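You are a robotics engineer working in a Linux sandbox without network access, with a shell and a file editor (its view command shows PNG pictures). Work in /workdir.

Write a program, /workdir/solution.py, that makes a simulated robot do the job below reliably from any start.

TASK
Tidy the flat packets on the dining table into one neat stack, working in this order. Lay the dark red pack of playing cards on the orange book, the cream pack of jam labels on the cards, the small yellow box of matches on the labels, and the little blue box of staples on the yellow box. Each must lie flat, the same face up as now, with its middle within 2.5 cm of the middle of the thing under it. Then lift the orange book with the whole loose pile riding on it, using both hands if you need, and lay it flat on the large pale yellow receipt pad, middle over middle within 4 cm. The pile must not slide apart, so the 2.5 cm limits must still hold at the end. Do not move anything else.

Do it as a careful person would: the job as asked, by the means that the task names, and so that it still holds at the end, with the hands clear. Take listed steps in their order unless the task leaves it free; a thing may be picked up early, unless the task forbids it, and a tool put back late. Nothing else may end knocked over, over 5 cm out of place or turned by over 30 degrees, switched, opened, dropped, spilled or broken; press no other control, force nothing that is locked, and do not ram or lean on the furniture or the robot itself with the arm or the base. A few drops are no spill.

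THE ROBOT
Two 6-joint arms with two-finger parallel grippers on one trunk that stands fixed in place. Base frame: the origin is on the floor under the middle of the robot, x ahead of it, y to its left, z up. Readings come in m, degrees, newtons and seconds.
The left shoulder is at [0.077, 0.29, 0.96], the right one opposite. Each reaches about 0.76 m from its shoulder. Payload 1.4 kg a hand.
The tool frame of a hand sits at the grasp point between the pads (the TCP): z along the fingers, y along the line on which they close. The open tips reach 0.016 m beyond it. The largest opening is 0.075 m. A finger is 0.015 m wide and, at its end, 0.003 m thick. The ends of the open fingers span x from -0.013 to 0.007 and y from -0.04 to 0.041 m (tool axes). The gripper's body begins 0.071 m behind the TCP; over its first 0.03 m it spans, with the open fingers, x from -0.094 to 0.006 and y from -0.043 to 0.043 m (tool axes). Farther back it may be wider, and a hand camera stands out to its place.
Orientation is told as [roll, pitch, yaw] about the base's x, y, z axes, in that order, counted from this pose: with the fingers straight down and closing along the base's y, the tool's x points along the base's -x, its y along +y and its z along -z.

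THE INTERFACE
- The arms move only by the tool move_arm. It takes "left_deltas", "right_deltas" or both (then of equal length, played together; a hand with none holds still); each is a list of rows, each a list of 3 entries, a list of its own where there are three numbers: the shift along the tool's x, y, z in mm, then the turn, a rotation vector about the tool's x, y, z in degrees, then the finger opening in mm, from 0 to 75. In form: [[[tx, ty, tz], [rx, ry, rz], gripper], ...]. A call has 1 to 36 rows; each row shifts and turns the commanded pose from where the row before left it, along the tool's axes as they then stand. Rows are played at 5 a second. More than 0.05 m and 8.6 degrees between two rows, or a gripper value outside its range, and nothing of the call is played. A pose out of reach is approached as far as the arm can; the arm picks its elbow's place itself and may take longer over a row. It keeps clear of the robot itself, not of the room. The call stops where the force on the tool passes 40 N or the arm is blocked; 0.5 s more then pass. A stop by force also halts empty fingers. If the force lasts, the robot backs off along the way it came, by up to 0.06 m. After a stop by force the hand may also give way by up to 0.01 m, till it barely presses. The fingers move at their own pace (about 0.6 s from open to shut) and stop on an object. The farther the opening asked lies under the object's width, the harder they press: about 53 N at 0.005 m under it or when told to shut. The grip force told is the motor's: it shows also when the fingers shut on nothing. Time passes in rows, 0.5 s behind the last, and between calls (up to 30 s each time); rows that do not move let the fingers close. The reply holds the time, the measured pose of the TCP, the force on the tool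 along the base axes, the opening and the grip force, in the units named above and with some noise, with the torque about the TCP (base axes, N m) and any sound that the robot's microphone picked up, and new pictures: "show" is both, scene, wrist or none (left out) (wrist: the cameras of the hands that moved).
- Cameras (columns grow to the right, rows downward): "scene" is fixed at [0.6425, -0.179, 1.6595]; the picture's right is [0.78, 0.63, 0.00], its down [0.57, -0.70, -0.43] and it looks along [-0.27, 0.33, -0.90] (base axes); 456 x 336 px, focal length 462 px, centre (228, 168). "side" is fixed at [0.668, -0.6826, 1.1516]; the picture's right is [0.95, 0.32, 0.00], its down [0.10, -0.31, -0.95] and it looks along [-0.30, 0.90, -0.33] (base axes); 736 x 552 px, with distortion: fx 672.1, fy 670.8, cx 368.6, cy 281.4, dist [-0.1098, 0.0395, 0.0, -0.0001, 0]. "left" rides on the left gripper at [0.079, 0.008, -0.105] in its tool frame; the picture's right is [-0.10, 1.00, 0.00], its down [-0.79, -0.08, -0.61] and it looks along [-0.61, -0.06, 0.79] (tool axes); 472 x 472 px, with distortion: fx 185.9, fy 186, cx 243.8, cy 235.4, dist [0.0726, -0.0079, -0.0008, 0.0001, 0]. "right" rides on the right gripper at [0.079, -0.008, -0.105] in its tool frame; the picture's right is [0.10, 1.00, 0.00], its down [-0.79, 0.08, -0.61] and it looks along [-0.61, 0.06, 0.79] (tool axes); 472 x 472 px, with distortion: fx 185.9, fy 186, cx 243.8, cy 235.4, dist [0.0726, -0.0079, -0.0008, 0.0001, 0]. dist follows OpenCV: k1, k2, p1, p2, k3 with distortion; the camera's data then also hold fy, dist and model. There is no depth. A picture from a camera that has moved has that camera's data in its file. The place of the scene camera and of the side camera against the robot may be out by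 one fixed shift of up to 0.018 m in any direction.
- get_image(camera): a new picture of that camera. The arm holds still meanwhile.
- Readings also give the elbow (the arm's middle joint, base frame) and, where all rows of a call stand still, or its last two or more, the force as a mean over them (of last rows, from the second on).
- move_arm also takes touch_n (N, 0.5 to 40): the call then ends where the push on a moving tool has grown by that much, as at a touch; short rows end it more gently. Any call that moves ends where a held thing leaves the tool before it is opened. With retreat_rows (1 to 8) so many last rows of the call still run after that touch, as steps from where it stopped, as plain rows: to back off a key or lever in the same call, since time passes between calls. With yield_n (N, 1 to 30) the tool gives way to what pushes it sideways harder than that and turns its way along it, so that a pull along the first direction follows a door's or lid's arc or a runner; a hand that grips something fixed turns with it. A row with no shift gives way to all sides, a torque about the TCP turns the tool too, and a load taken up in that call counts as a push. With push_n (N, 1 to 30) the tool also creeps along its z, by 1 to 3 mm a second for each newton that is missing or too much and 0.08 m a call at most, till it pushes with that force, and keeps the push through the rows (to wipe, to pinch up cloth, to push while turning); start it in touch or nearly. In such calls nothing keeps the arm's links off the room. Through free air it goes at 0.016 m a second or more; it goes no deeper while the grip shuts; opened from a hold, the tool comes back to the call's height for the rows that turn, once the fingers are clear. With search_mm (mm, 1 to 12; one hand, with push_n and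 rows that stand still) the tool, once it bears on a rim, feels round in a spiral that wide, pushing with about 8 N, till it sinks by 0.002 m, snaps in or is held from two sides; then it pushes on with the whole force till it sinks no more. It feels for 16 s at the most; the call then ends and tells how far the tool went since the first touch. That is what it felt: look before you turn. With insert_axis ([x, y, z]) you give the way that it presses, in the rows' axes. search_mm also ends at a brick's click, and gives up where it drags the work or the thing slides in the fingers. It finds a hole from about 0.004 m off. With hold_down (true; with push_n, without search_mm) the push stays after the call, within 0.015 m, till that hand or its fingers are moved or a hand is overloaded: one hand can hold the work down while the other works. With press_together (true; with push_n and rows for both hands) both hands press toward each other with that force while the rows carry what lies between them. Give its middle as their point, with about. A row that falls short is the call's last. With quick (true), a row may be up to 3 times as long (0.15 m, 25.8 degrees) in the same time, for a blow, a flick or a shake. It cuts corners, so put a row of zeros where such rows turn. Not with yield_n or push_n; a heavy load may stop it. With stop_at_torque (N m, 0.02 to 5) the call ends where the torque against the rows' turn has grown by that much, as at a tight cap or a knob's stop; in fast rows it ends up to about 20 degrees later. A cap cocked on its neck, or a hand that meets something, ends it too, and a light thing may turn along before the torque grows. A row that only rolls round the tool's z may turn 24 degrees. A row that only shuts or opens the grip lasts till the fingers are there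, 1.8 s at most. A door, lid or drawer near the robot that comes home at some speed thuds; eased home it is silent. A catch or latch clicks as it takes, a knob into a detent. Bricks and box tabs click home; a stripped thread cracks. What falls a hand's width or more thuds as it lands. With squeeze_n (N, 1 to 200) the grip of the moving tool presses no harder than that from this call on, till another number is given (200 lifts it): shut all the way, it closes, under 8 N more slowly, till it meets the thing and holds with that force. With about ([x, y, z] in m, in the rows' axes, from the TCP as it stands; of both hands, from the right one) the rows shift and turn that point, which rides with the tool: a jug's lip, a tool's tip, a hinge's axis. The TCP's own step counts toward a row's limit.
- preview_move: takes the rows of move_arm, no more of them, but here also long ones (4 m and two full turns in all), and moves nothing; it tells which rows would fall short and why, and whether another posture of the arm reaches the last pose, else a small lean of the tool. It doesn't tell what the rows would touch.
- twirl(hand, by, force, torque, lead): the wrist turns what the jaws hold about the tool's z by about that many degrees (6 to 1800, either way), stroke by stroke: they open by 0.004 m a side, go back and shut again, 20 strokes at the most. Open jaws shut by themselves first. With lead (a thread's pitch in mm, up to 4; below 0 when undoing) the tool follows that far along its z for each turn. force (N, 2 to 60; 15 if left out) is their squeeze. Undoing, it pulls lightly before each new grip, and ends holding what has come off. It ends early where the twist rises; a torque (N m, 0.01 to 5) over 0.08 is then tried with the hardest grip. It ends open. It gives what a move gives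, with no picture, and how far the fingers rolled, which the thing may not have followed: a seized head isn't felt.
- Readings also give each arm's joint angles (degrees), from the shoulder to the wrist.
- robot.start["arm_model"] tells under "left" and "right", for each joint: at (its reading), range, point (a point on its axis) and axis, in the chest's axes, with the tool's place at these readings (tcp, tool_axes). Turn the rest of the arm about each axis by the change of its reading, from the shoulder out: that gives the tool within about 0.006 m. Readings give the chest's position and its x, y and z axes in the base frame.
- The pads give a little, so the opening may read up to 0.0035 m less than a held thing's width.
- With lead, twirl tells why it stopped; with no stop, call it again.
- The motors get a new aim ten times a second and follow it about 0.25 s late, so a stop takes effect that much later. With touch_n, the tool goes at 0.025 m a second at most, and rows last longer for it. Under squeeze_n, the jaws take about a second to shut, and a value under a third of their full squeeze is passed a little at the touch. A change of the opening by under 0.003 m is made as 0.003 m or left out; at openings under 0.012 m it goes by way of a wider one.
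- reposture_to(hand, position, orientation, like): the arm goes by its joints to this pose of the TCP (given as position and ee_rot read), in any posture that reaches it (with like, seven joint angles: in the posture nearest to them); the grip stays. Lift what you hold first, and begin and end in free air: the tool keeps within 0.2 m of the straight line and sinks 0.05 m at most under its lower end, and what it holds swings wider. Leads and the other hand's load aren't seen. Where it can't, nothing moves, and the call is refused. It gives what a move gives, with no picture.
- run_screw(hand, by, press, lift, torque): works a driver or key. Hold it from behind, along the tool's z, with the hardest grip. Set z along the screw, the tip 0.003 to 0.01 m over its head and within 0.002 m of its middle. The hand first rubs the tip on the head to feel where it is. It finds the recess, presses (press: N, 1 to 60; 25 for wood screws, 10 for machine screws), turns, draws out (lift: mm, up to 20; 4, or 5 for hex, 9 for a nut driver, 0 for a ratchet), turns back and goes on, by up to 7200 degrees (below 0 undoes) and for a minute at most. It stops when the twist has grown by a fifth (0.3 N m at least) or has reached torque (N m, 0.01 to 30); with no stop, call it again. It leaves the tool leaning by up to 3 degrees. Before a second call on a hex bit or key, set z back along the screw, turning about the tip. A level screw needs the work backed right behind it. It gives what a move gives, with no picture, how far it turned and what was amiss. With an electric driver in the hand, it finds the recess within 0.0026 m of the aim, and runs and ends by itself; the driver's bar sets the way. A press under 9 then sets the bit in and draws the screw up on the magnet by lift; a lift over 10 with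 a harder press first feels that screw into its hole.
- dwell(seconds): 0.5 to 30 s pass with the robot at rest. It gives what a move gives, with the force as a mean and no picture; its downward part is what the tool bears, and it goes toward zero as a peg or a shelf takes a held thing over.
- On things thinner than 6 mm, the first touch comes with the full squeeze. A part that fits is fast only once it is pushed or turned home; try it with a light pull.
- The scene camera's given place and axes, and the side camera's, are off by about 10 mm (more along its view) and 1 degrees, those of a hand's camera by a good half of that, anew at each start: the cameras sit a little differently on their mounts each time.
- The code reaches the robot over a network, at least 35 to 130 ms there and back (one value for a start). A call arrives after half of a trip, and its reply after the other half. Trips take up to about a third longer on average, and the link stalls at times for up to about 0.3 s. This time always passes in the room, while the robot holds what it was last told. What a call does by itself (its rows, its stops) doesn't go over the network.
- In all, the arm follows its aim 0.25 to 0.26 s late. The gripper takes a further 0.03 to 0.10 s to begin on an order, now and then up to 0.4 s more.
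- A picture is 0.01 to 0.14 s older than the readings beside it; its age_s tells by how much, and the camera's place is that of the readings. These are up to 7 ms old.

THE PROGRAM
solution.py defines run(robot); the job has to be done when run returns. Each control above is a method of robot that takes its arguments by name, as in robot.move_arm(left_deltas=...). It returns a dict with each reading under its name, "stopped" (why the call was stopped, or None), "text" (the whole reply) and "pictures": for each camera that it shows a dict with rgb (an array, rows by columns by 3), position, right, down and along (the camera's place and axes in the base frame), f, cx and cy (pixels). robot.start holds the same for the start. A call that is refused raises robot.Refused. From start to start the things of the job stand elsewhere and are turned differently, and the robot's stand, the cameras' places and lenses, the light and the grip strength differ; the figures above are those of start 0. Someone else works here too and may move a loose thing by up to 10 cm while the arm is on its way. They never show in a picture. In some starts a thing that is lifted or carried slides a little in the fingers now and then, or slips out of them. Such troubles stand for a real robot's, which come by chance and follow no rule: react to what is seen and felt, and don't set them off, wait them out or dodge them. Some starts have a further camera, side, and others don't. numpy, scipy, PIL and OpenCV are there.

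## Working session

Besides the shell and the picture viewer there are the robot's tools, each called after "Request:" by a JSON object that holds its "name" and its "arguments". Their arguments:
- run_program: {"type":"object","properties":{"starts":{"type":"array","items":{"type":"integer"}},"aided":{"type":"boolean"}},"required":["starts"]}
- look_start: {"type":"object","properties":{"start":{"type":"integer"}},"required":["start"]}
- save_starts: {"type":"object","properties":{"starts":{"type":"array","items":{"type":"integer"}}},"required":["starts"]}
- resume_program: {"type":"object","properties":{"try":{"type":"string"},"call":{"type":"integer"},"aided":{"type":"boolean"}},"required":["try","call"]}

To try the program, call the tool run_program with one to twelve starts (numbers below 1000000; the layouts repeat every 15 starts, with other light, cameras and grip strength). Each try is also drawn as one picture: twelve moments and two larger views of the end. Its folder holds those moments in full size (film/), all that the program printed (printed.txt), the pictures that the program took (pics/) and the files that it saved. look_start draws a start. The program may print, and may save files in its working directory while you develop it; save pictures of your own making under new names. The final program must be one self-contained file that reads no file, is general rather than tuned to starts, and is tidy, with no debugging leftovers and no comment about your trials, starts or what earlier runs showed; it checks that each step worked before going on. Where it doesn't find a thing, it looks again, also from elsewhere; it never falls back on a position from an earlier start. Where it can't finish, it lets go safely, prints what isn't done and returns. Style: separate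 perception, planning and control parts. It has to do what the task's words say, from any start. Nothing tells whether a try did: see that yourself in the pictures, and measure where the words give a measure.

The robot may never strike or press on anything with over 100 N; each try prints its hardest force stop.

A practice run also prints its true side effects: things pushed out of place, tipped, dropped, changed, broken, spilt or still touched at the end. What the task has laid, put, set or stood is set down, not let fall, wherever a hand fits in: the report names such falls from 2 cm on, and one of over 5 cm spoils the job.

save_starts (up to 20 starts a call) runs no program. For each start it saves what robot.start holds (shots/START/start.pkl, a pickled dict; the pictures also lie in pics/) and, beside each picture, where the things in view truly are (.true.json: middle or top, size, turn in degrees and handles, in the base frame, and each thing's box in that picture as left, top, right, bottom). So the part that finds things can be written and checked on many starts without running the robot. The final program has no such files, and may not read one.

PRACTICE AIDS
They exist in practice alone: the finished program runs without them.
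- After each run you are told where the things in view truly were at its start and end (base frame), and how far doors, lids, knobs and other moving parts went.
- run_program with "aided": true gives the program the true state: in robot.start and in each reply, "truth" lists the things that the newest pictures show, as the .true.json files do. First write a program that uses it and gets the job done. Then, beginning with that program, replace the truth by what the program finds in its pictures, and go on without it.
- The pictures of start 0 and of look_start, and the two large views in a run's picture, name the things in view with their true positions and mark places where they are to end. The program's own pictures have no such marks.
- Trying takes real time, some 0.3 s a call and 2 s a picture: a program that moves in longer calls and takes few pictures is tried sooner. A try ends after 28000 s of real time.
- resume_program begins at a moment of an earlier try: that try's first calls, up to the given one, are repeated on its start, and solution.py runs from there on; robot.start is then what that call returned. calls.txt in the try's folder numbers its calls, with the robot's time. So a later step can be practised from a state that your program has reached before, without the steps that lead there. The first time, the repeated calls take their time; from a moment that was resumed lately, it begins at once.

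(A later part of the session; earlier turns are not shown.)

```bash
cd /workdir/dev && cat src/b_perception.py
```

```text
# ======================================================================================
# Perception
# ======================================================================================

SURE, RECOGNISED, PLAUSIBLE, EDGE_ON = 1.6, 1.22, 1.1, 0.95  # qualities of a sighting
CORNER_SIGNS = np.array([[x, y, z] for x in (-1, 1) for y in (-1, 1) for z in (-1, 1)], float)

# Outline of one finger as its hand camera sees it: tool axes, y counted from the pad's face.
FINGER_OUTLINE = np.array([[-0.0370, 0.0, -0.0300], [-0.0072, 0.0, 0.0133], [0.0058, 0.0, 0.0145],
                           [0.0067, 0.0025, 0.0139], [0.0087, 0.0061, -0.0154], [0.0087, 0.0206, -0.0500]])
FINGER_ROOT = np.array([[0.009, 0.028, -0.070], [0.009, 0.0, -0.070], [-0.094, 0.0, -0.070]])
HAND_BODY = CORNER_SIGNS * [0.050, 0.055, 0.045] + [-0.044, 0.0, -0.115]


def to_lab(rgb):
    return cv2.cvtColor(np.asarray(rgb, np.float32) / 255, cv2.COLOR_RGB2LAB)


def tint(lab):
    """Colour with most of the shading taken out."""
    return np.concatenate([lab[..., :1] * 0.15, lab[..., 1:] * 100 / (lab[..., :1] + 30)], -1)


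@functools.lru_cache(maxsize=32)
def likeness_table(colour):
    """For 64 levels a channel: how much a colour looks like `colour` in shade or in strong light."""
    levels = np.arange(64) * 4 + 1.5
    cube = tint(to_lab(np.stack(np.meshgrid(levels, levels, levels, indexing="ij"), -1).reshape(-1, 1, 3)))[:, 0]
    best = np.zeros(len(cube), np.float32)
    for gain in np.geomspace(0.35, 1.8, 24):
        shade = tint(to_lab(np.minimum(np.multiply(colour, gain), 255).reshape(1, 1, 3)))[0, 0]
        gap = np.square(cube - shade).sum(1) / 11.0 ** 2 + (math.log(gain) / 0.9) ** 4
        best = np.maximum(best, 1 / (1 + gap ** 1.5))
    return best.reshape(64, 64, 64)


class View:
    """One picture, freed of its distortion, with the pose of its camera (x right, y down, z along)."""

    def __init__(self, picture):
        rgb = np.ascontiguousarray(picture["rgb"], np.uint8)
        self.shape = rgb.shape[:2]
        self.f, self.centre = float(picture["f"]), np.array([picture["cx"], picture["cy"]], float)
        self.usable = np.ones(self.shape, np.uint8)
        if picture.get("dist") is not None:
            lens, pinhole = (np.array([[self.f, 0, picture["cx"]], [0, fy, picture["cy"]], [0, 0, 1]])
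                             for fy in (picture.get("fy", self.f), self.f))
            maps = cv2.initUndistortRectifyMap(lens, np.array(picture["dist"], float), None, pinhole,
                                               self.shape[::-1], cv2.CV_32FC1)
            rgb = cv2.remap(rgb, *maps, cv2.INTER_CUBIC, borderMode=cv2.BORDER_REPLICATE)
            self.usable = cv2.remap(self.usable, *maps, cv2.INTER_NEAREST)
        self.usable = cv2.erode(self.usable, np.ones((7, 7)), borderValue=0)
        self.rgb, self.lab = rgb, to_lab(rgb)
        axes = Rotation.from_matrix(np.column_stack([picture[k] for k in ("right", "down", "along")]))
        self.camera = Pose(np.array(picture["position"], float), axes.as_matrix())

        smooth = cv2.GaussianBlur(self.lab, (0, 0), 0.8)
        self.gx, self.gy = (cv2.Sobel(smooth, -1, dx, 1 - dx) / 8 for dx in (1, 0))
        xx, yy, xy = (cv2.GaussianBlur((a * b).sum(2), (0, 0), 0.8)
                      for a, b in ((self.gx, self.gx), (self.gy, self.gy), (self.gx, self.gy)))
        energy = xx + yy
        floor = max(1.0, 2.5 * float(np.percentile(energy, 20)))
        self.edges = np.dstack([xx - yy, 2 * xy]) / (energy + floor)[..., None]
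        self.roughness = np.linalg.norm(self.edges, axis=2)
        self.noise = floor
        self.bodies = []

    def pixels(self, in_camera):
        return in_camera[..., :2] / np.maximum(in_camera[..., 2:], 1e-3) * self.f + self.centre

    def project(self, points):
        return self.pixels((points - self.camera.p) @ self.camera.R)

    def index(self, pixels):
        """Flat indices of pixels; those outside the picture land on its unusable border."""
        column = np.clip(pixels[..., 0] + 0.5, 0, self.shape[1] - 1).astype(np.intp)
        return np.clip(pixels[..., 1] + 0.5, 0, self.shape[0] - 1).astype(np.intp) * self.shape[1] + column

    def shadow_of(self, points, margin):
        """Mask of the convex body spanned by the points."""
        local = (points - self.camera.p) @ self.camera.R
        local[:, 2] = np.maximum(local[:, 2], 0.01)
        mask = np.zeros(self.shape, np.uint8)
        cv2.fillConvexPoly(mask, cv2.convexHull(np.rint(self.pixels(local)).astype(np.int32)), 1)
        return cv2.dilate(mask, np.ones((2 * margin + 1,) * 2))

    def usable_without(self, bodies, margin=2):
        usable = self.usable.copy()
        for points in bodies:
            usable[self.shadow_of(points, margin) > 0] = 0
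        return usable

    def likeness(self, colour):
        levels = cv2.medianBlur(self.rgb, 3) >> 2
        return likeness_table(tuple(colour))[levels[..., 0], levels[..., 1], levels[..., 2]]

    def spread_edges(self, blur):
        """Edge directions (as double angles), widened so that a coarse search still meets them."""
        return cv2.GaussianBlur(self.edges, (0, 0), blur) * max(1.0, math.hypot(blur, 1.6) / 2.0)

    def nearest_edges(self, pixels, normals, reach):
        """Offset along each normal to the strongest edge within reach, and how clear that edge is."""
        steps = np.arange(-reach, reach + 0.01, 0.25)
        x, y = np.moveaxis(pixels[:, None] + steps[:, None] * normals[:, None], -1, 0).astype(np.float32)
        gx, gy = (cv2.remap(g, x, y, cv2.INTER_LINEAR) for g in (self.gx, self.gy))
        nx, ny = normals[:, 0, None, None], normals[:, 1, None, None]
        across, along = np.square(gx * nx + gy * ny).sum(2), np.square(gx * ny - gy * nx).sum(2)
        peak = (across[:, 1:-1] >= across[:, :-2]) & (across[:, 1:-1] > across[:, 2:])
        clear = peak * (across / (across + 3 * along + self.noise))[:, 1:-1]
        merit = clear * across[:, 1:-1] ** 0.2 * np.exp(-0.5 * (steps[1:-1] / reach * 1.5) ** 2)
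        row, at = np.arange(len(pixels)), merit.argmax(1)
        left, middle, right = (across[row, at + k] for k in range(3))
        shift = np.clip(0.5 * (left - right) / np.minimum(left - 2 * middle + right, -1e-9), -0.5, 0.5)
        return steps[at + 1] + 0.25 * shift, clear[row, at]


def snap_to_edges(view, outline, sigma, usable, reaches=(3.0, 2.5, 2.0, 1.5, 1.5), start=None):
    """Robust fit of parameters with zero-mean priors `sigma`, so that an outline lies on the edges.

    outline(x) gives points and their directions in the camera's frame, and the points' weights.
    Returns the parameters and the share of the outline that found an edge.
    """
    x, support = np.zeros(len(sigma)) if start is None else start, 0.0
    for reach in reaches:
        points, directions, weights = outline(x)
        pixels = view.pixels(points)
        normals = np.cross(points, directions)[:, :2]
        normals /= np.linalg.norm(normals, axis=1, keepdims=True) + 1e-12
        weights = weights * usable.ravel()[view.index(pixels)]
        offsets, clear = view.nearest_edges(pixels, normals, reach)
        slope = np.column_stack([((view.pixels(outline(x + 1e-5 * unit)[0]) - pixels) * normals).sum(1) / 1e-5
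                                 for unit in np.eye(len(x))])
        step = np.zeros(len(x))
        for scale in (reach, reach / 2, reach / 3):
            miss = offsets - slope @ step
            trust = weights * clear ** 2 / (1 + (miss / scale) ** 2) ** 2
            step = np.linalg.solve(slope.T @ (slope * trust[:, None]) + np.diag(1 / sigma ** 2),
                                   slope.T @ (trust * offsets) - x / sigma ** 2)
        x = x + step
        support = float(weights @ (clear * (abs(offsets - slope @ step) < 1.0)) / (weights.sum() + 1e-9))
    return x, support


def squared_up(view, usable, doubt=rad(4)):
    """The camera's axes, corrected so that the room's straight edges run along the base's axes.

    Returns the axes and their remaining uncertainty.
    """
    finder = cv2.createLineSegmentDetector(cv2.LSD_REFINE_STD, 0.8, 0.6)
    channels = np.clip(view.lab * [2.55, 2, 2] + [0, 88, 88], 0, 255).astype(np.uint8)
    found = [finder.detect(channel)[0] for channel in cv2.split(channels)]
    lines = np.vstack([np.zeros((0, 4))] + [f[:, 0] for f in found if f is not None])
    ends = lines.reshape(-1, 2, 2)
    length = np.linalg.norm(ends[:, 0] - ends[:, 1], axis=1)
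    keep = length > 14
    for part in (0.1, 0.5, 0.9):
        keep &= usable.ravel()[view.index(ends[:, 0] * part + ends[:, 1] * (1 - part))] > 0
    if keep.sum() < 8:
        return view.camera.R, doubt
    length = length[keep]
    rays = np.dstack([(ends[keep] - view.centre) / view.f, np.ones((len(length), 2))]) @ view.camera.R.T
    rays /= np.linalg.norm(rays, axis=2, keepdims=True)
    planes, middles = np.cross(rays[:, 0], rays[:, 1]), rays.sum(1)
    planes /= np.linalg.norm(planes, axis=1, keepdims=True)
    middles /= np.linalg.norm(middles, axis=1, keepdims=True)

    steps = np.linspace(-2.25 * doubt, 2.25 * doubt, 13)
    trials = turn(np.stack(np.meshgrid(steps, steps, steps), -1).reshape(-1, 3))
    misses = abs(np.einsum("tij,nj->tni", trials, planes)).min(2)
    fix = trials[(np.exp(-0.5 * (misses / rad(1.2)) ** 2) @ length).argmax()]
    row = np.arange(len(length))
    for k in range(15):
        fixed = planes @ fix.T
        lever = np.sqrt(np.maximum(1 - (middles @ fix.T) ** 2, 0.02))
        axis = abs(fixed / lever).argmin(1)
        miss = (fixed / lever)[row, axis]
        slope = np.cross(fixed, np.eye(3)[axis]) / lever[row, axis, None]
        sigma = rad(0.15) + 0.25 / length + rad(1.0) * 0.6 ** k
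        trust = 1 / sigma ** 2 / (1 + (miss / sigma / 1.5) ** 2) ** 2
        normal = slope.T @ (slope * trust[:, None]) + np.eye(3) / doubt ** 2
        fix = turn(np.linalg.solve(normal, -slope.T @ (trust * miss) - turn_vector(fix) / doubt ** 2)) @ fix
    return fix @ view.camera.R, 1 / math.sqrt(np.linalg.eigvalsh(normal)[0])


def finger_points(outline, opening):
    return [(outline + [0, opening / 2, 0]) * [1, side, 1] for side in (1, -1)]


def gripper_bodies(tool, opening):
    """Convex pieces of the hand that its own camera sees."""
    tips = finger_points(FINGER_OUTLINE[:5], opening)
    roots = finger_points(np.vstack([FINGER_OUTLINE[[0, 4, 5]], FINGER_ROOT]), opening)
    return [tool.apply(points) for points in tips + roots + [HAND_BODY]]


def calibrate_mount(view, mount, opening):
    """The pose of a hand camera in its tool frame, from where the fingers show; and the fit's support."""
    points, directions = [], []
    for finger in finger_points(FINGER_OUTLINE, opening):
        for a, b, count in zip(finger, finger[1:], (14, 4, 2, 7, 10)):
            points.append(a + np.outer((np.arange(count) + 0.5) / count, b - a))
            directions.append(np.tile(b - a, (count, 1)))
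    points, directions = np.vstack(points), np.vstack(directions)

    def moved(x):
        return Pose(mount.p + x[:3], turn(x[3:]) @ mount.R)

    def outline(x):
        camera = moved(x)
        return (points - camera.p) @ camera.R, directions @ camera.R, np.ones(len(points))

    steps = np.arange(-0.0195, 0.02, 0.0015)
    shifts = np.stack(np.meshgrid(steps, steps, steps), -1).reshape(-1, 3)
    local = (points - mount.p - shifts[:, None]) @ mount.R
    wanted = double_angle(np.cross(*outline(np.zeros(6))[:2])[:, :2])
    met = view.spread_edges(1.0).reshape(-1, 2)[view.index(view.pixels(local))]
    start = np.r_[shifts[(met * wanted).sum((1, 2)).argmax()], 0, 0, 0]
    x, support = snap_to_edges(view, outline, np.repeat([0.006, rad(0.4)], 3), view.usable, start=start)
    return moved(x), support


def double_angle(normals):
    a, b = normals[..., 0], normals[..., 1]
    return np.stack([a * a - b * b, 2 * a * b], -1) / (a * a + b * b + 1e-18)[..., None]


class BoxModel:
    """Sample points of a thing: along its edges, on its top beside the lettering, and around it."""

    def __init__(self, thing, count):
        self.thing, half = thing, thing.half
        spacing = 4 * (half[0] + half[1]) / count
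        points, axes, faces = [], [], []
        for axis in range(3):
            u, v = (axis + 1) % 3, (axis + 2) % 3
            number = max(1, round(2 * half[axis] / spacing))
            for su, sv in ((1, 1), (1, -1), (-1, 1), (-1, -1)):
                signs = np.zeros(3)
                signs[[u, v]] = su, sv
                for part in (np.arange(number) + 0.5) / number * 2 - 1:
                    points.append((signs + 0.94 * part * np.eye(3)[axis]) * half)
                    axes.append(axis)
                    faces.append([su * np.eye(3)[u], sv * np.eye(3)[v]])
        self.points, self.directions, self.faces = np.array(points), np.eye(3)[axes], np.array(faces)
        self.on_top = self.faces[..., 2].max(1) > 0
        rim = np.array([[a, b] for a in np.linspace(-1, 1, 7) for b in np.linspace(-1, 1, 5)
                        if max(abs(a), abs(b)) == 1])
        inner = np.vstack([rim * (1 - 0.2 * half[1] / half[:2]), rim[::2] * [0.65, 0.55]])
        self.top = np.c_[inner, np.ones(len(inner))] * half

    def edges(self, centres, axes):
        """For poses in the camera's frame: edge points, their directions and their weights."""
        points = centres[:, None] + self.points @ axes.swapaxes(1, 2)
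        directions = self.directions @ axes.swapaxes(1, 2)
        eye = -np.einsum("hi,hij->hj", centres, axes)
        limits = abs(self.faces) @ self.thing.half
        first, second = (eye @ self.faces[:, k].T > limits[:, k] for k in (0, 1))
        border = first ^ second
        if self.thing.plain_sides:
            return points, directions, border + 0.35 * (first & second), border
        return points, directions, (first | second) * np.where(self.on_top, 1.0, 0.35), border


box_model = functools.lru_cache(maxsize=None)(BoxModel)


@dataclass
class Sighting:
    pose: Pose
    score: float
    support: float
    fill: float
    seen: float

    @property
    def quality(self):
        return self.support + self.score

    def merit(self, expected):
        """The quality, less a toll for lying away from where the thing was expected."""
        return self.quality - 15 * np.linalg.norm(self.pose.p - expected.p)


class Finder:
    """Looks for one thing in one view, leaving out what the given bodies hide."""

    def __init__(self, view, thing, hidden=()):
        self.view, self.thing = view, thing
        self.usable = view.usable_without(hidden)
        self.likeness = view.likeness(thing.colour)
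        self.random = np.random.default_rng(0)
        self.spread = functools.lru_cache(maxsize=None)(lambda blur: view.spread_edges(blur).reshape(-1, 2))

    def measure(self, centres, axes, blur):
        """Scores of many poses, with the colour match of their tops and the share in view."""
        view, model = self.view, box_model(self.thing, 36)
        usable, likeness = self.usable.ravel(), self.likeness.ravel()
        centres, axes = (centres - view.camera.p) @ view.camera.R, view.camera.R.T @ axes
        points, directions, weights, border = model.edges(centres, axes)
        pixels = view.pixels(points)
        at = view.index(pixels)
        planes = np.cross(points, directions)
        normals = planes[..., :2] / (np.linalg.norm(planes[..., :2], axis=2, keepdims=True) + 1e-12)
        shown = weights * usable[at]
        seen = shown.sum(1) / (weights.sum(1) + 1e-9)
        edge = ((self.spread(blur)[at] * double_angle(normals)).sum(2) * shown).sum(1) / (shown.sum(1) + 3)

        outward = -np.sign(np.einsum("hni,hi->hn", planes, centres))[..., None] * normals
        around = view.index(pixels + outward * (2 + blur))
        counted = border * usable[around]
        ring = (likeness[around] * counted).sum(1) / (counted.sum(1) + 1e-9)

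        top = view.index(view.pixels(centres[:, None] + model.top @ axes.swapaxes(1, 2)))
        counted = usable[top] * (np.einsum("hi,hi->h", centres, axes[..., 2]) < -1.5 * self.thing.half[2])[:, None]
        fill = (likeness[top] * counted).sum(1) / (counted.sum(1) + 1.0)
        rough = (view.roughness.ravel()[top] * counted).sum(1) / (counted.sum(1) + 1e-9)
        score = (edge + 0.7 * fill - 0.3 * ring - 0.3 * rough) * np.minimum(1, 0.4 + seen)
        return score, fill, seen

    def share_seen(self, pose):
        return float(self.measure(pose.p[None], pose.R[None], 1.0)[2][0])

    def metres_per_pixel(self, point):
        return max(0.05, float((point - self.view.camera.p) @ self.view.camera.R[:, 2])) / self.view.f

    def search(self, middle, extent, height_doubt, yaw=None, yaw_doubt=math.pi / 2, count=4):
        """Sightings of the thing lying flat within `extent` (x, y) of `middle`, the best first."""
        step = max(self.thing.size[1] / 12, 1.5 * self.metres_per_pixel(middle))
        step = min(step, max(extent) / 2)
        blur = float(np.clip(round(0.6 * step / self.metres_per_pixel(middle)), 1, 5))
        offsets = [np.arange(-int(e / step), int(e / step) + 1) * step for e in extent]
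        spots = middle + np.stack(np.meshgrid(*offsets, [0.0]), -1).reshape(-1, 3)
        probes = np.array([[a, b, 0] for a in (-0.6, 0, 0.6) for b in (-0.6, 0, 0.6)]) * self.thing.half[1]
        at = self.view.index(self.view.project(spots[:, None] + probes + self.thing.half * UP))
        shown = self.usable.ravel()[at]
        match = (self.likeness.ravel()[at] * shown).sum(1) / (shown.sum(1) + 0.5)
        spots = spots[np.argsort(-match)[:min(1200, int((match > 0.2).sum()))]]
        if not len(spots):
            return []
        turns = int(math.ceil(yaw_doubt / rad(7.5)))
        yaws = (yaw or 0.0) + np.arange(-turns, turns + (yaw_doubt < math.pi / 2)) * yaw_doubt / turns
        scores = np.array([self.measure(spots, np.tile(yawed(a), (len(spots), 1, 1)), blur)[0] for a in yaws])
        sightings = []
        for _ in range(count):
            k, i = np.unravel_index(scores.argmax(), scores.shape)
            if scores[k, i] < 0.15:
                break
            near = np.linalg.norm(spots - spots[i], axis=1) < 0.3 * self.thing.size[1]
            scores[np.outer(abs(wrap(yaws - yaws[k], math.pi)) < rad(25), near)] = -1
            sightings.append(self.refine(lying(spots[i], yaws[k]), step, rad(5), height_doubt))
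        return sorted(sightings, key=lambda s: -s.quality)

    def refine(self, pose, doubt, yaw_doubt, height_doubt, tilt_doubt=1e-4):
        """The best pose near a guess: a shrinking random search, then a fit to the edges."""
        ray = pose.p + self.thing.half * UP - self.view.camera.p
        lift = ray / ray[2] if abs(ray[2]) > 0.3 * np.linalg.norm(ray) else UP
        moves = np.array([[1, 0, 0], [0, 1, 0], lift])
        sigma = np.array([doubt, doubt, height_doubt, tilt_doubt, tilt_doubt, yaw_doubt])

        def posed(x):
            return pose.p + x[..., :3] @ moves, turn(x[..., 3:]) @ pose.R

        mean, spread = np.zeros(6), np.diag(sigma ** 2)
        coarse = np.clip(0.5 * max(doubt, 0.3 * height_doubt) / self.metres_per_pixel(pose.p), 1, 5)
        for blur in np.rint(np.geomspace(coarse, 0.7, 7)):
            trials = np.vstack([mean, self.random.multivariate_normal(mean, spread, 300, method="eigh")])
            score = self.measure(*posed(trials), float(blur))[0] - 0.004 * np.square(trials / sigma).sum(1)
            elite = trials[np.argsort(-score)[:25]]
            mean, spread = elite[:10].mean(0), 1.3 * np.cov(elite.T) + np.diag((0.03 * sigma) ** 2)

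        camera, model = self.view.camera, box_model(self.thing, 110)

        def outline(x):
            centre, axes = posed(x)
            parts = model.edges(((centre - camera.p) @ camera.R)[None], (camera.R.T @ axes)[None])
            return [part[0] for part in parts[:3]]

        x, support = snap_to_edges(self.view, outline, sigma * [3, 3, 1, 1, 1, 3], self.usable, start=mean)
        centre, axes = posed(x)
        score, fill, seen = (float(v[0]) for v in self.measure(centre[None], axes[None], 1.0))
        return Sighting(Pose(centre, axes), score, support, fill, seen)
```

```bash
cd /workdir/dev && cat src/b_scene.py src/c_arm.py
```

```text
def rest_height(thing):
    """The height of a thing's middle before anything is moved."""
    under = LIES_ON.get(thing)
    return (rest_height(under) + under.half[2] if under else TABLE_Z) + thing.half[2]


def alike(thing, a, b):
    return flat_distance(a.p, b.p) < 0.35 * thing.size[1] and abs(wrap(a.yaw - b.yaw, math.pi)) < rad(12)


class Scene:
    """Where the things are believed to lie. Their heights follow from what they lie on."""

    def __init__(self):
        self.poses = {}
        self.last_seen = {}
        self.refuted = []
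        self.blocked = []
        self.table = None

    def top(self, thing):
        return self.poses[thing].p[2] + thing.half[2]

    def bottom(self, thing):
        return self.poses[thing].p[2] - thing.half[2]

    def corners(self, thing):
        return self.poses[thing].apply(CORNER_SIGNS * thing.half)

    def is_over(self, point, thing, margin=0.0):
        local = self.poses[thing].inverse().apply(point)
        return bool((abs(local[:2]) < thing.half[:2] + margin).all())

    def lies_on(self, thing, base, within):
        return (thing in self.poses and base in self.poses and abs(self.bottom(thing) - self.top(base)) < 0.004
                and flat_distance(self.poses[thing].p, self.poses[base].p) < within)

    def riders(self, thing):
        """The packets that lie over a thing, the lowest first."""
        above = [t for t in PACKETS if t in self.poses and self.is_over(self.poses[t].p, thing, 0.01)
                 and self.poses[thing].inverse().apply(self.poses[t].p)[2] > thing.half[2]]
        return sorted(above, key=self.top)

    def move(self, thing, pose):
        """Put a thing elsewhere, with the packets that lie on it."""
        if thing in self.poses and thing in PILE:
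            motion = pose * self.poses[thing].inverse()
            for rider in self.riders(thing):
                self.poses[rider] = motion * self.poses[rider]
        self.poses[thing] = pose

    def forget(self, thing):
        self.last_seen[thing] = self.poses.pop(thing).p

    def distances(self, points, without=(), above=0.0):
        """How far points are from the table and from the things, taken as columns; only tops over `above` count."""
        nearest = points[..., 2] - (TABLE_Z if TABLE_Z > above else 0.0)
        for thing, pose in self.poses.items():
            if thing not in without and self.top(thing) > above:
                local = (points - pose.p) @ pose.R
                beyond = np.concatenate([abs(local[..., :2]), local[..., 2:]], -1) - thing.half
                apart = np.linalg.norm(np.maximum(beyond, 0), axis=-1) + np.minimum(beyond.max(-1), 0)
                nearest = np.minimum(nearest, apart)
        return nearest

    def finder(self, view, thing, height):
        covers = [self.corners(t) for t in self.poses
                  if t is not thing and self.poses[t].p[2] > height + thing.half[2]]
        return Finder(view, thing, view.bodies + covers)

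    def ground(self, thing, point):
        """The height of what a thing would rest on, with its middle at or straight under a point."""
        return max([TABLE_Z] + [self.top(t) for t in self.poses
                                if t is not thing and self.is_over(point, t) and self.bottom(t) < point[2]])

    def is_buried(self, thing, pose):
        """Whether a packet that lay there would be inside one of the large things."""
        return any(self.is_over(pose.p, t, 0.5 * thing.half[1]) and self.top(t) > pose.p[2] + 0.008
                   for t in self.poses if thing in PACKETS and t not in PILE)

    def objections(self, thing, pose):
        """How often the thing was missed at this place, and whether a packet would lack a footing there."""
        adrift = thing in PACKETS and abs(self.ground(thing, pose.p) + thing.half[2] - pose.p[2]) > 0.004
        return adrift + sum(t is thing and alike(thing, pose, p) for t, p in self.refuted)

    def candidates(self, views, thing, middle, extent):
        """Places within `extent` of `middle` where the views agree on the thing, as (merit, pose)."""
        finders = [self.finder(view, thing, middle[2]) for view in views]
        found = [s for finder in finders for s in finder.search(np.array(middle), extent, 0.005, count=3)]
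        tried, ranked = [], []
        for guess in sorted(found, key=lambda s: -s.quality):
            pose = guess.pose
            if len(tried) == 5 or self.is_buried(thing, pose) or any(alike(thing, pose, p) for p in tried):
                continue
            tried.append(pose)
            pairs = [(f, f.refine(pose, 0.007, rad(2), 0.005)) for f in finders if f.share_seen(pose) > 0.35]
            if pairs:
                weights = np.array([s.seen ** 2 / f.metres_per_pixel(pose.p) for f, s in pairs]) + 1e-9
                qualities = np.array([s.quality for _, s in pairs])
                shares = weights * np.maximum(qualities, 0.01) ** 4
                centre = np.average([s.pose.p for _, s in pairs], 0, shares)
                pose = lying([*centre[:2], middle[2]], wrap(pairs[shares.argmax()][1].pose.yaw, math.pi))
                merit = weights @ qualities / (weights.sum() + 0.1 * weights.max())
                merit -= 0.3 * self.objections(thing, pose) + 30 * max(0.0, abs(centre[2] - middle[2]) - 0.005)
                ranked.append((float(merit), pose))
        return ranked

    def haunts(self, thing):
        """Where to search for a thing, as (middle, extent)."""
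        height = rest_height(thing)
        upper = next((t for t in LIES_ON if LIES_ON[t] is thing and t in self.poses), None)
        if upper and thing not in self.last_seen:
            return [([*self.poses[upper].p[:2], height], (0.1, 0.1))]
        if thing not in PACKETS:
            return [([0.58, 0.0, height], (0.16, 0.7 if thing is LAPTOP else 0.36))]
        haunts = [([0.44, 0.03, height], (0.17, 0.48))]
        if thing in self.last_seen:
            haunts += [([*pose.p[:2], self.top(t) + thing.half[2]], (t.half[0],) * 2) for t, pose in self.poses.items()
                       if t is not thing and flat_distance(pose.p, self.last_seen[thing]) < t.half[0] + 0.15]
        return haunts

    def locate(self, views, thing):
        """Find a thing where it was or, failing that, wherever it could lie. Returns the merit of the find."""
        options, known = [], self.poses.get(thing)
        if known:
            self.last_seen[thing] = known.p
            options = [(merit + 0.2, pose) for merit, pose in self.candidates(views, thing, known.p, (0.02, 0.02))]
            if self.riders(thing) or thing not in PILE:
                options.append((SURE, known))
        covered = known and thing in PACKETS and self.riders(thing)
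        if not covered and max([merit for merit, _ in options], default=0.0) < SURE + 0.1:
            for middle, extent in self.haunts(thing):
                options += [(merit - 0.5 * flat_distance(pose.p, self.last_seen.get(thing, pose.p)), pose)
                            for merit, pose in self.candidates(views, thing, middle, extent)]
        merit, pose = max(options, key=lambda item: item[0], default=(0.0, None))
        if known and pose:
            pose = lying(pose.p, known.yaw + wrap(pose.yaw - known.yaw, math.pi))
        if merit < PLAUSIBLE:
            self.poses.pop(thing, None)
        elif thing is BOOK:
            self.move(thing, pose)
        else:
            self.poses[thing] = pose
        return merit

    def locate_all(self, views):
        """Locate the large things, then lost packets, then the others from the top down. Returns their merits."""
        packets = sorted(PACKETS, key=lambda t: -self.top(t) if t in self.poses else -np.inf)
        return {thing: self.locate(views, thing) for thing in (*LARGE_THINGS, *packets)}

    def track(self, view, thing, reach):
        """The thing as a view shows it, within `reach` of where it is believed to be and turned much the same."""
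        known = self.poses[thing]
        finder = self.finder(view, thing, known.p[2])
        best = finder.refine(known, 0.006, rad(2), 0.004)
        if best.quality < SURE + 0.2:
            others = finder.search(known.p, (reach, reach), 0.008, known.yaw, rad(6), count=2)
            best = max([best] + others, key=lambda s: s.quality + s.merit(known))
        best.pose = lying(best.pose.p, known.yaw + wrap(best.pose.yaw - known.yaw, math.pi))
        return best


# ======================================================================================
# Planning
# ======================================================================================

FULL_OPENING = 0.075
JOINT_STIFFNESS = np.array([75.0, 75.0, 80.0, 11.0, 11.0, 10.0])
WRIST_CENTRE = np.array([-0.0446, 0.0, -0.166])

# Balls (x, y, z, radius) in tool axes that fill a finger (y from its pad's face) and the rest of the hand.
FINGER_BALLS = np.array([[x, r, z, r] for z, r, ends in (
    (0.014, 0.0015, (0.005, -0.010)), (0.005, 0.0025, (0.004, -0.013)), (-0.004, 0.0035, (0.003, -0.017)),
    (-0.013, 0.0050, (0.002, -0.021)), (-0.025, 0.0075, (0.000, -0.026)), (-0.040, 0.0105, (-0.003, -0.036)),
    (-0.060, 0.0130, (-0.005, -0.040, -0.075))) for x in ends])
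HAND_BALLS = np.array([[x, y, -0.086, 0.015] for x in (-0.080, -0.044, -0.008) for y in (-0.033, 0.0, 0.033)]
                      + [[-0.0446, 0.0, -0.125, 0.033], [*WRIST_CENTRE, 0.038], [0.079, 0.0, -0.105, 0.022]])


def proper(matrix):
    return Rotation.from_matrix(matrix).as_matrix()


def finger_balls(opening):
    """The balls of the finger on the tool's +y side, then those of the other."""
    return np.vstack([(FINGER_BALLS + [0, opening / 2, 0, 0]) * [1, side, 1, 1] for side in (1, -1)])


class Chain:
    """Kinematics of one arm, for many postures at once. `low` and `high` keep the elbow and wrist bent."""

    def __init__(self, start, side):
        model = start["arm_model"][side]
        chest = Pose(np.array(start["chest position"]), proper(np.transpose(start["chest axes"])))
        limits = np.radians(model["range"])
        self.moving = limits[:, 1] > limits[:, 0]
        self.limits = limits[self.moving].T
        self.low, self.high = self.limits + np.radians([[1, 1, 32, 1, 6, 1], [-1, -1, -1, -1, -6, -1]])
        self.rest = np.radians(model["at"])[self.moving]
        self.points = chest.apply(model["point"])[self.moving]
        axes = np.array(model["axis"])[self.moving] @ chest.R.T
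        self.axes = axes / np.linalg.norm(axes, axis=1, keepdims=True)
        self.tool = chest * Pose(np.array(model["tcp"]), proper(np.transpose(model["tool_axes"])))

    def corrected(self, offsets, shift):
        """The same arm with its joints' zeros and its base moved."""
        chain = copy.copy(self)
        chain.rest, chain.points, chain.tool = self.rest - offsets, self.points + shift, self.tool.shifted(shift)
        return chain

    def forward(self, angles):
        """Tool positions and axes, and each joint's point and axis."""
        axes, origin = np.eye(3), np.zeros((len(angles), 3))
        points, directions = [], []
        for point, axis, angle in zip(self.points, self.axes, (angles - self.rest).T):
            points.append(origin + axes @ point)
            axes = axes @ turn(np.outer(angle, axis))
            directions.append(axes @ axis)
            origin = points[-1] - axes @ point
        return origin + axes @ self.tool.p, axes @ self.tool.R, np.stack(points, 1), np.stack(directions, 1)

    def pose(self, angles):
        position, axes, _, _ = self.forward(angles[None])
        return Pose(position[0], axes[0])

    def sag(self, angles, weight, centre):
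        """How far each joint gives under a weight that hangs at `centre` (tool axes)."""
        position, axes, points, directions = self.forward(angles)
        levers = (position + axes @ centre)[:, None] - points
        return -weight * np.cross(directions, levers)[..., 2] / JOINT_STIFFNESS

    def solve(self, positions, axes, seed=None, low=None, high=None, rounds=30):
        """Joint angles for tool poses; where a limit is in the way, the position goes before the axes.

        Returns the angles and by how much the positions and the axes are missed.
        """
        low, high = self.low if low is None else low, self.high if high is None else high
        angles = np.clip(np.broadcast_to(self.rest if seed is None else seed, (len(positions), 6)), low, high)
        for k in range(rounds + 1):
            position, now, points, directions = self.forward(angles)
            shift, swing = positions - position, turn_vector(axes @ now.swapaxes(1, 2))
            if k == rounds or max(abs(shift).max(), 0.1 * abs(swing).max()) < 2e-5:
                break
            scale = 0.2 if k < 0.6 * rounds else 0.03
            miss = np.hstack([shift, scale * swing])[..., None]
            slopes = np.dstack([np.cross(directions, position[:, None] - points), scale * directions])
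            free = np.ones(angles.shape, bool)
            for _ in range(2):
                used = slopes * free[..., None]
                step = np.linalg.solve(used @ used.swapaxes(1, 2) + (0.03 * scale) ** 2 * np.eye(6), used @ miss)[..., 0]
                free &= ~((angles <= low) & (step < 0) | (angles >= high) & (step > 0))
            step /= np.maximum(1, abs(step).max(1, keepdims=True) / 0.4)
            angles = np.clip(angles + step, low, high)
        return angles, np.linalg.norm(shift, axis=1), np.linalg.norm(swing, axis=1)

    def room(self, angles):
        """The least distance from a joint limit."""
        return np.minimum(angles - self.low, self.high - angles).min(1)

    def link_balls(self, angles):
        """Centres and radii of balls that fill the arm from the shoulder to the wrist."""
        points = self.forward(angles)[2]
        parts = np.linspace(0, 1, 5)[:, None]
        centres = np.hstack([points[:, a, None] * (1 - parts) + points[:, a + 1, None] * parts for a in (1, 2)])
        return centres, np.full(centres.shape[1], 0.040)


class Calibration:
    """An arm's true kinematics: joint offsets and a base shift, fitted to the tool poses that its camera saw."""

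    DOUBTS = np.repeat([rad(0.8), rad(2.5), 0.02], 3)

    def __init__(self, nominal):
        self.nominal = self.chain = nominal
        self.errors = np.zeros(9)
        ahead = nominal.rest * [0, 1, 1, 1, 1, 0]  # the readings of position are best in front of the shoulder
        self.positions, self.axes = [(ahead, nominal.pose(ahead).p)], []

    def learn(self, angles, position=None, axes=None):
        """Fit anew; what was seen last holds exactly near where it was seen, the rest only roughly."""
        for fixes, value in ((self.positions, position), (self.axes, axes)):
            if value is not None:
                fixes.append((angles, value))
        for _ in range(3):
            rows, values = [np.diag(1 / self.DOUBTS)], [-self.errors / self.DOUBTS]
            for fixes, rough in ((self.positions, 0.004), (self.axes, rad(0.5))):
                if fixes:
                    postures, seen = map(np.array, zip(*fixes))
                    slopes, misses = self.compare(postures, seen)
                    sigmas = np.hypot(rough, 0.7 * np.linalg.norm(misses, axis=1))
                    sigmas[-1] = rough * np.clip(abs(postures[-1] - angles).max() / rad(40), 0.05, 1.0)
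                    rows += list(slopes / sigmas[:, None, None])
                    values += list(misses / sigmas[:, None])
            self.errors = self.errors + np.linalg.lstsq(np.vstack(rows), np.concatenate(values), rcond=None)[0]
            self.chain = self.nominal.corrected(self.errors[:6], self.errors[6:])

    def compare(self, postures, seen):
        """How seen positions or axes change with the errors, and by how much the chain misses them."""
        position, axes, points, directions = self.chain.forward(postures)
        base = np.tile(np.eye(3), (len(postures), 1, 1))
        if seen.ndim == 2:
            return np.hstack([np.cross(directions, position[:, None] - points), base]).swapaxes(1, 2), seen - position
        return np.hstack([directions, 0 * base]).swapaxes(1, 2), turn_vector(seen @ axes.swapaxes(1, 2))
```

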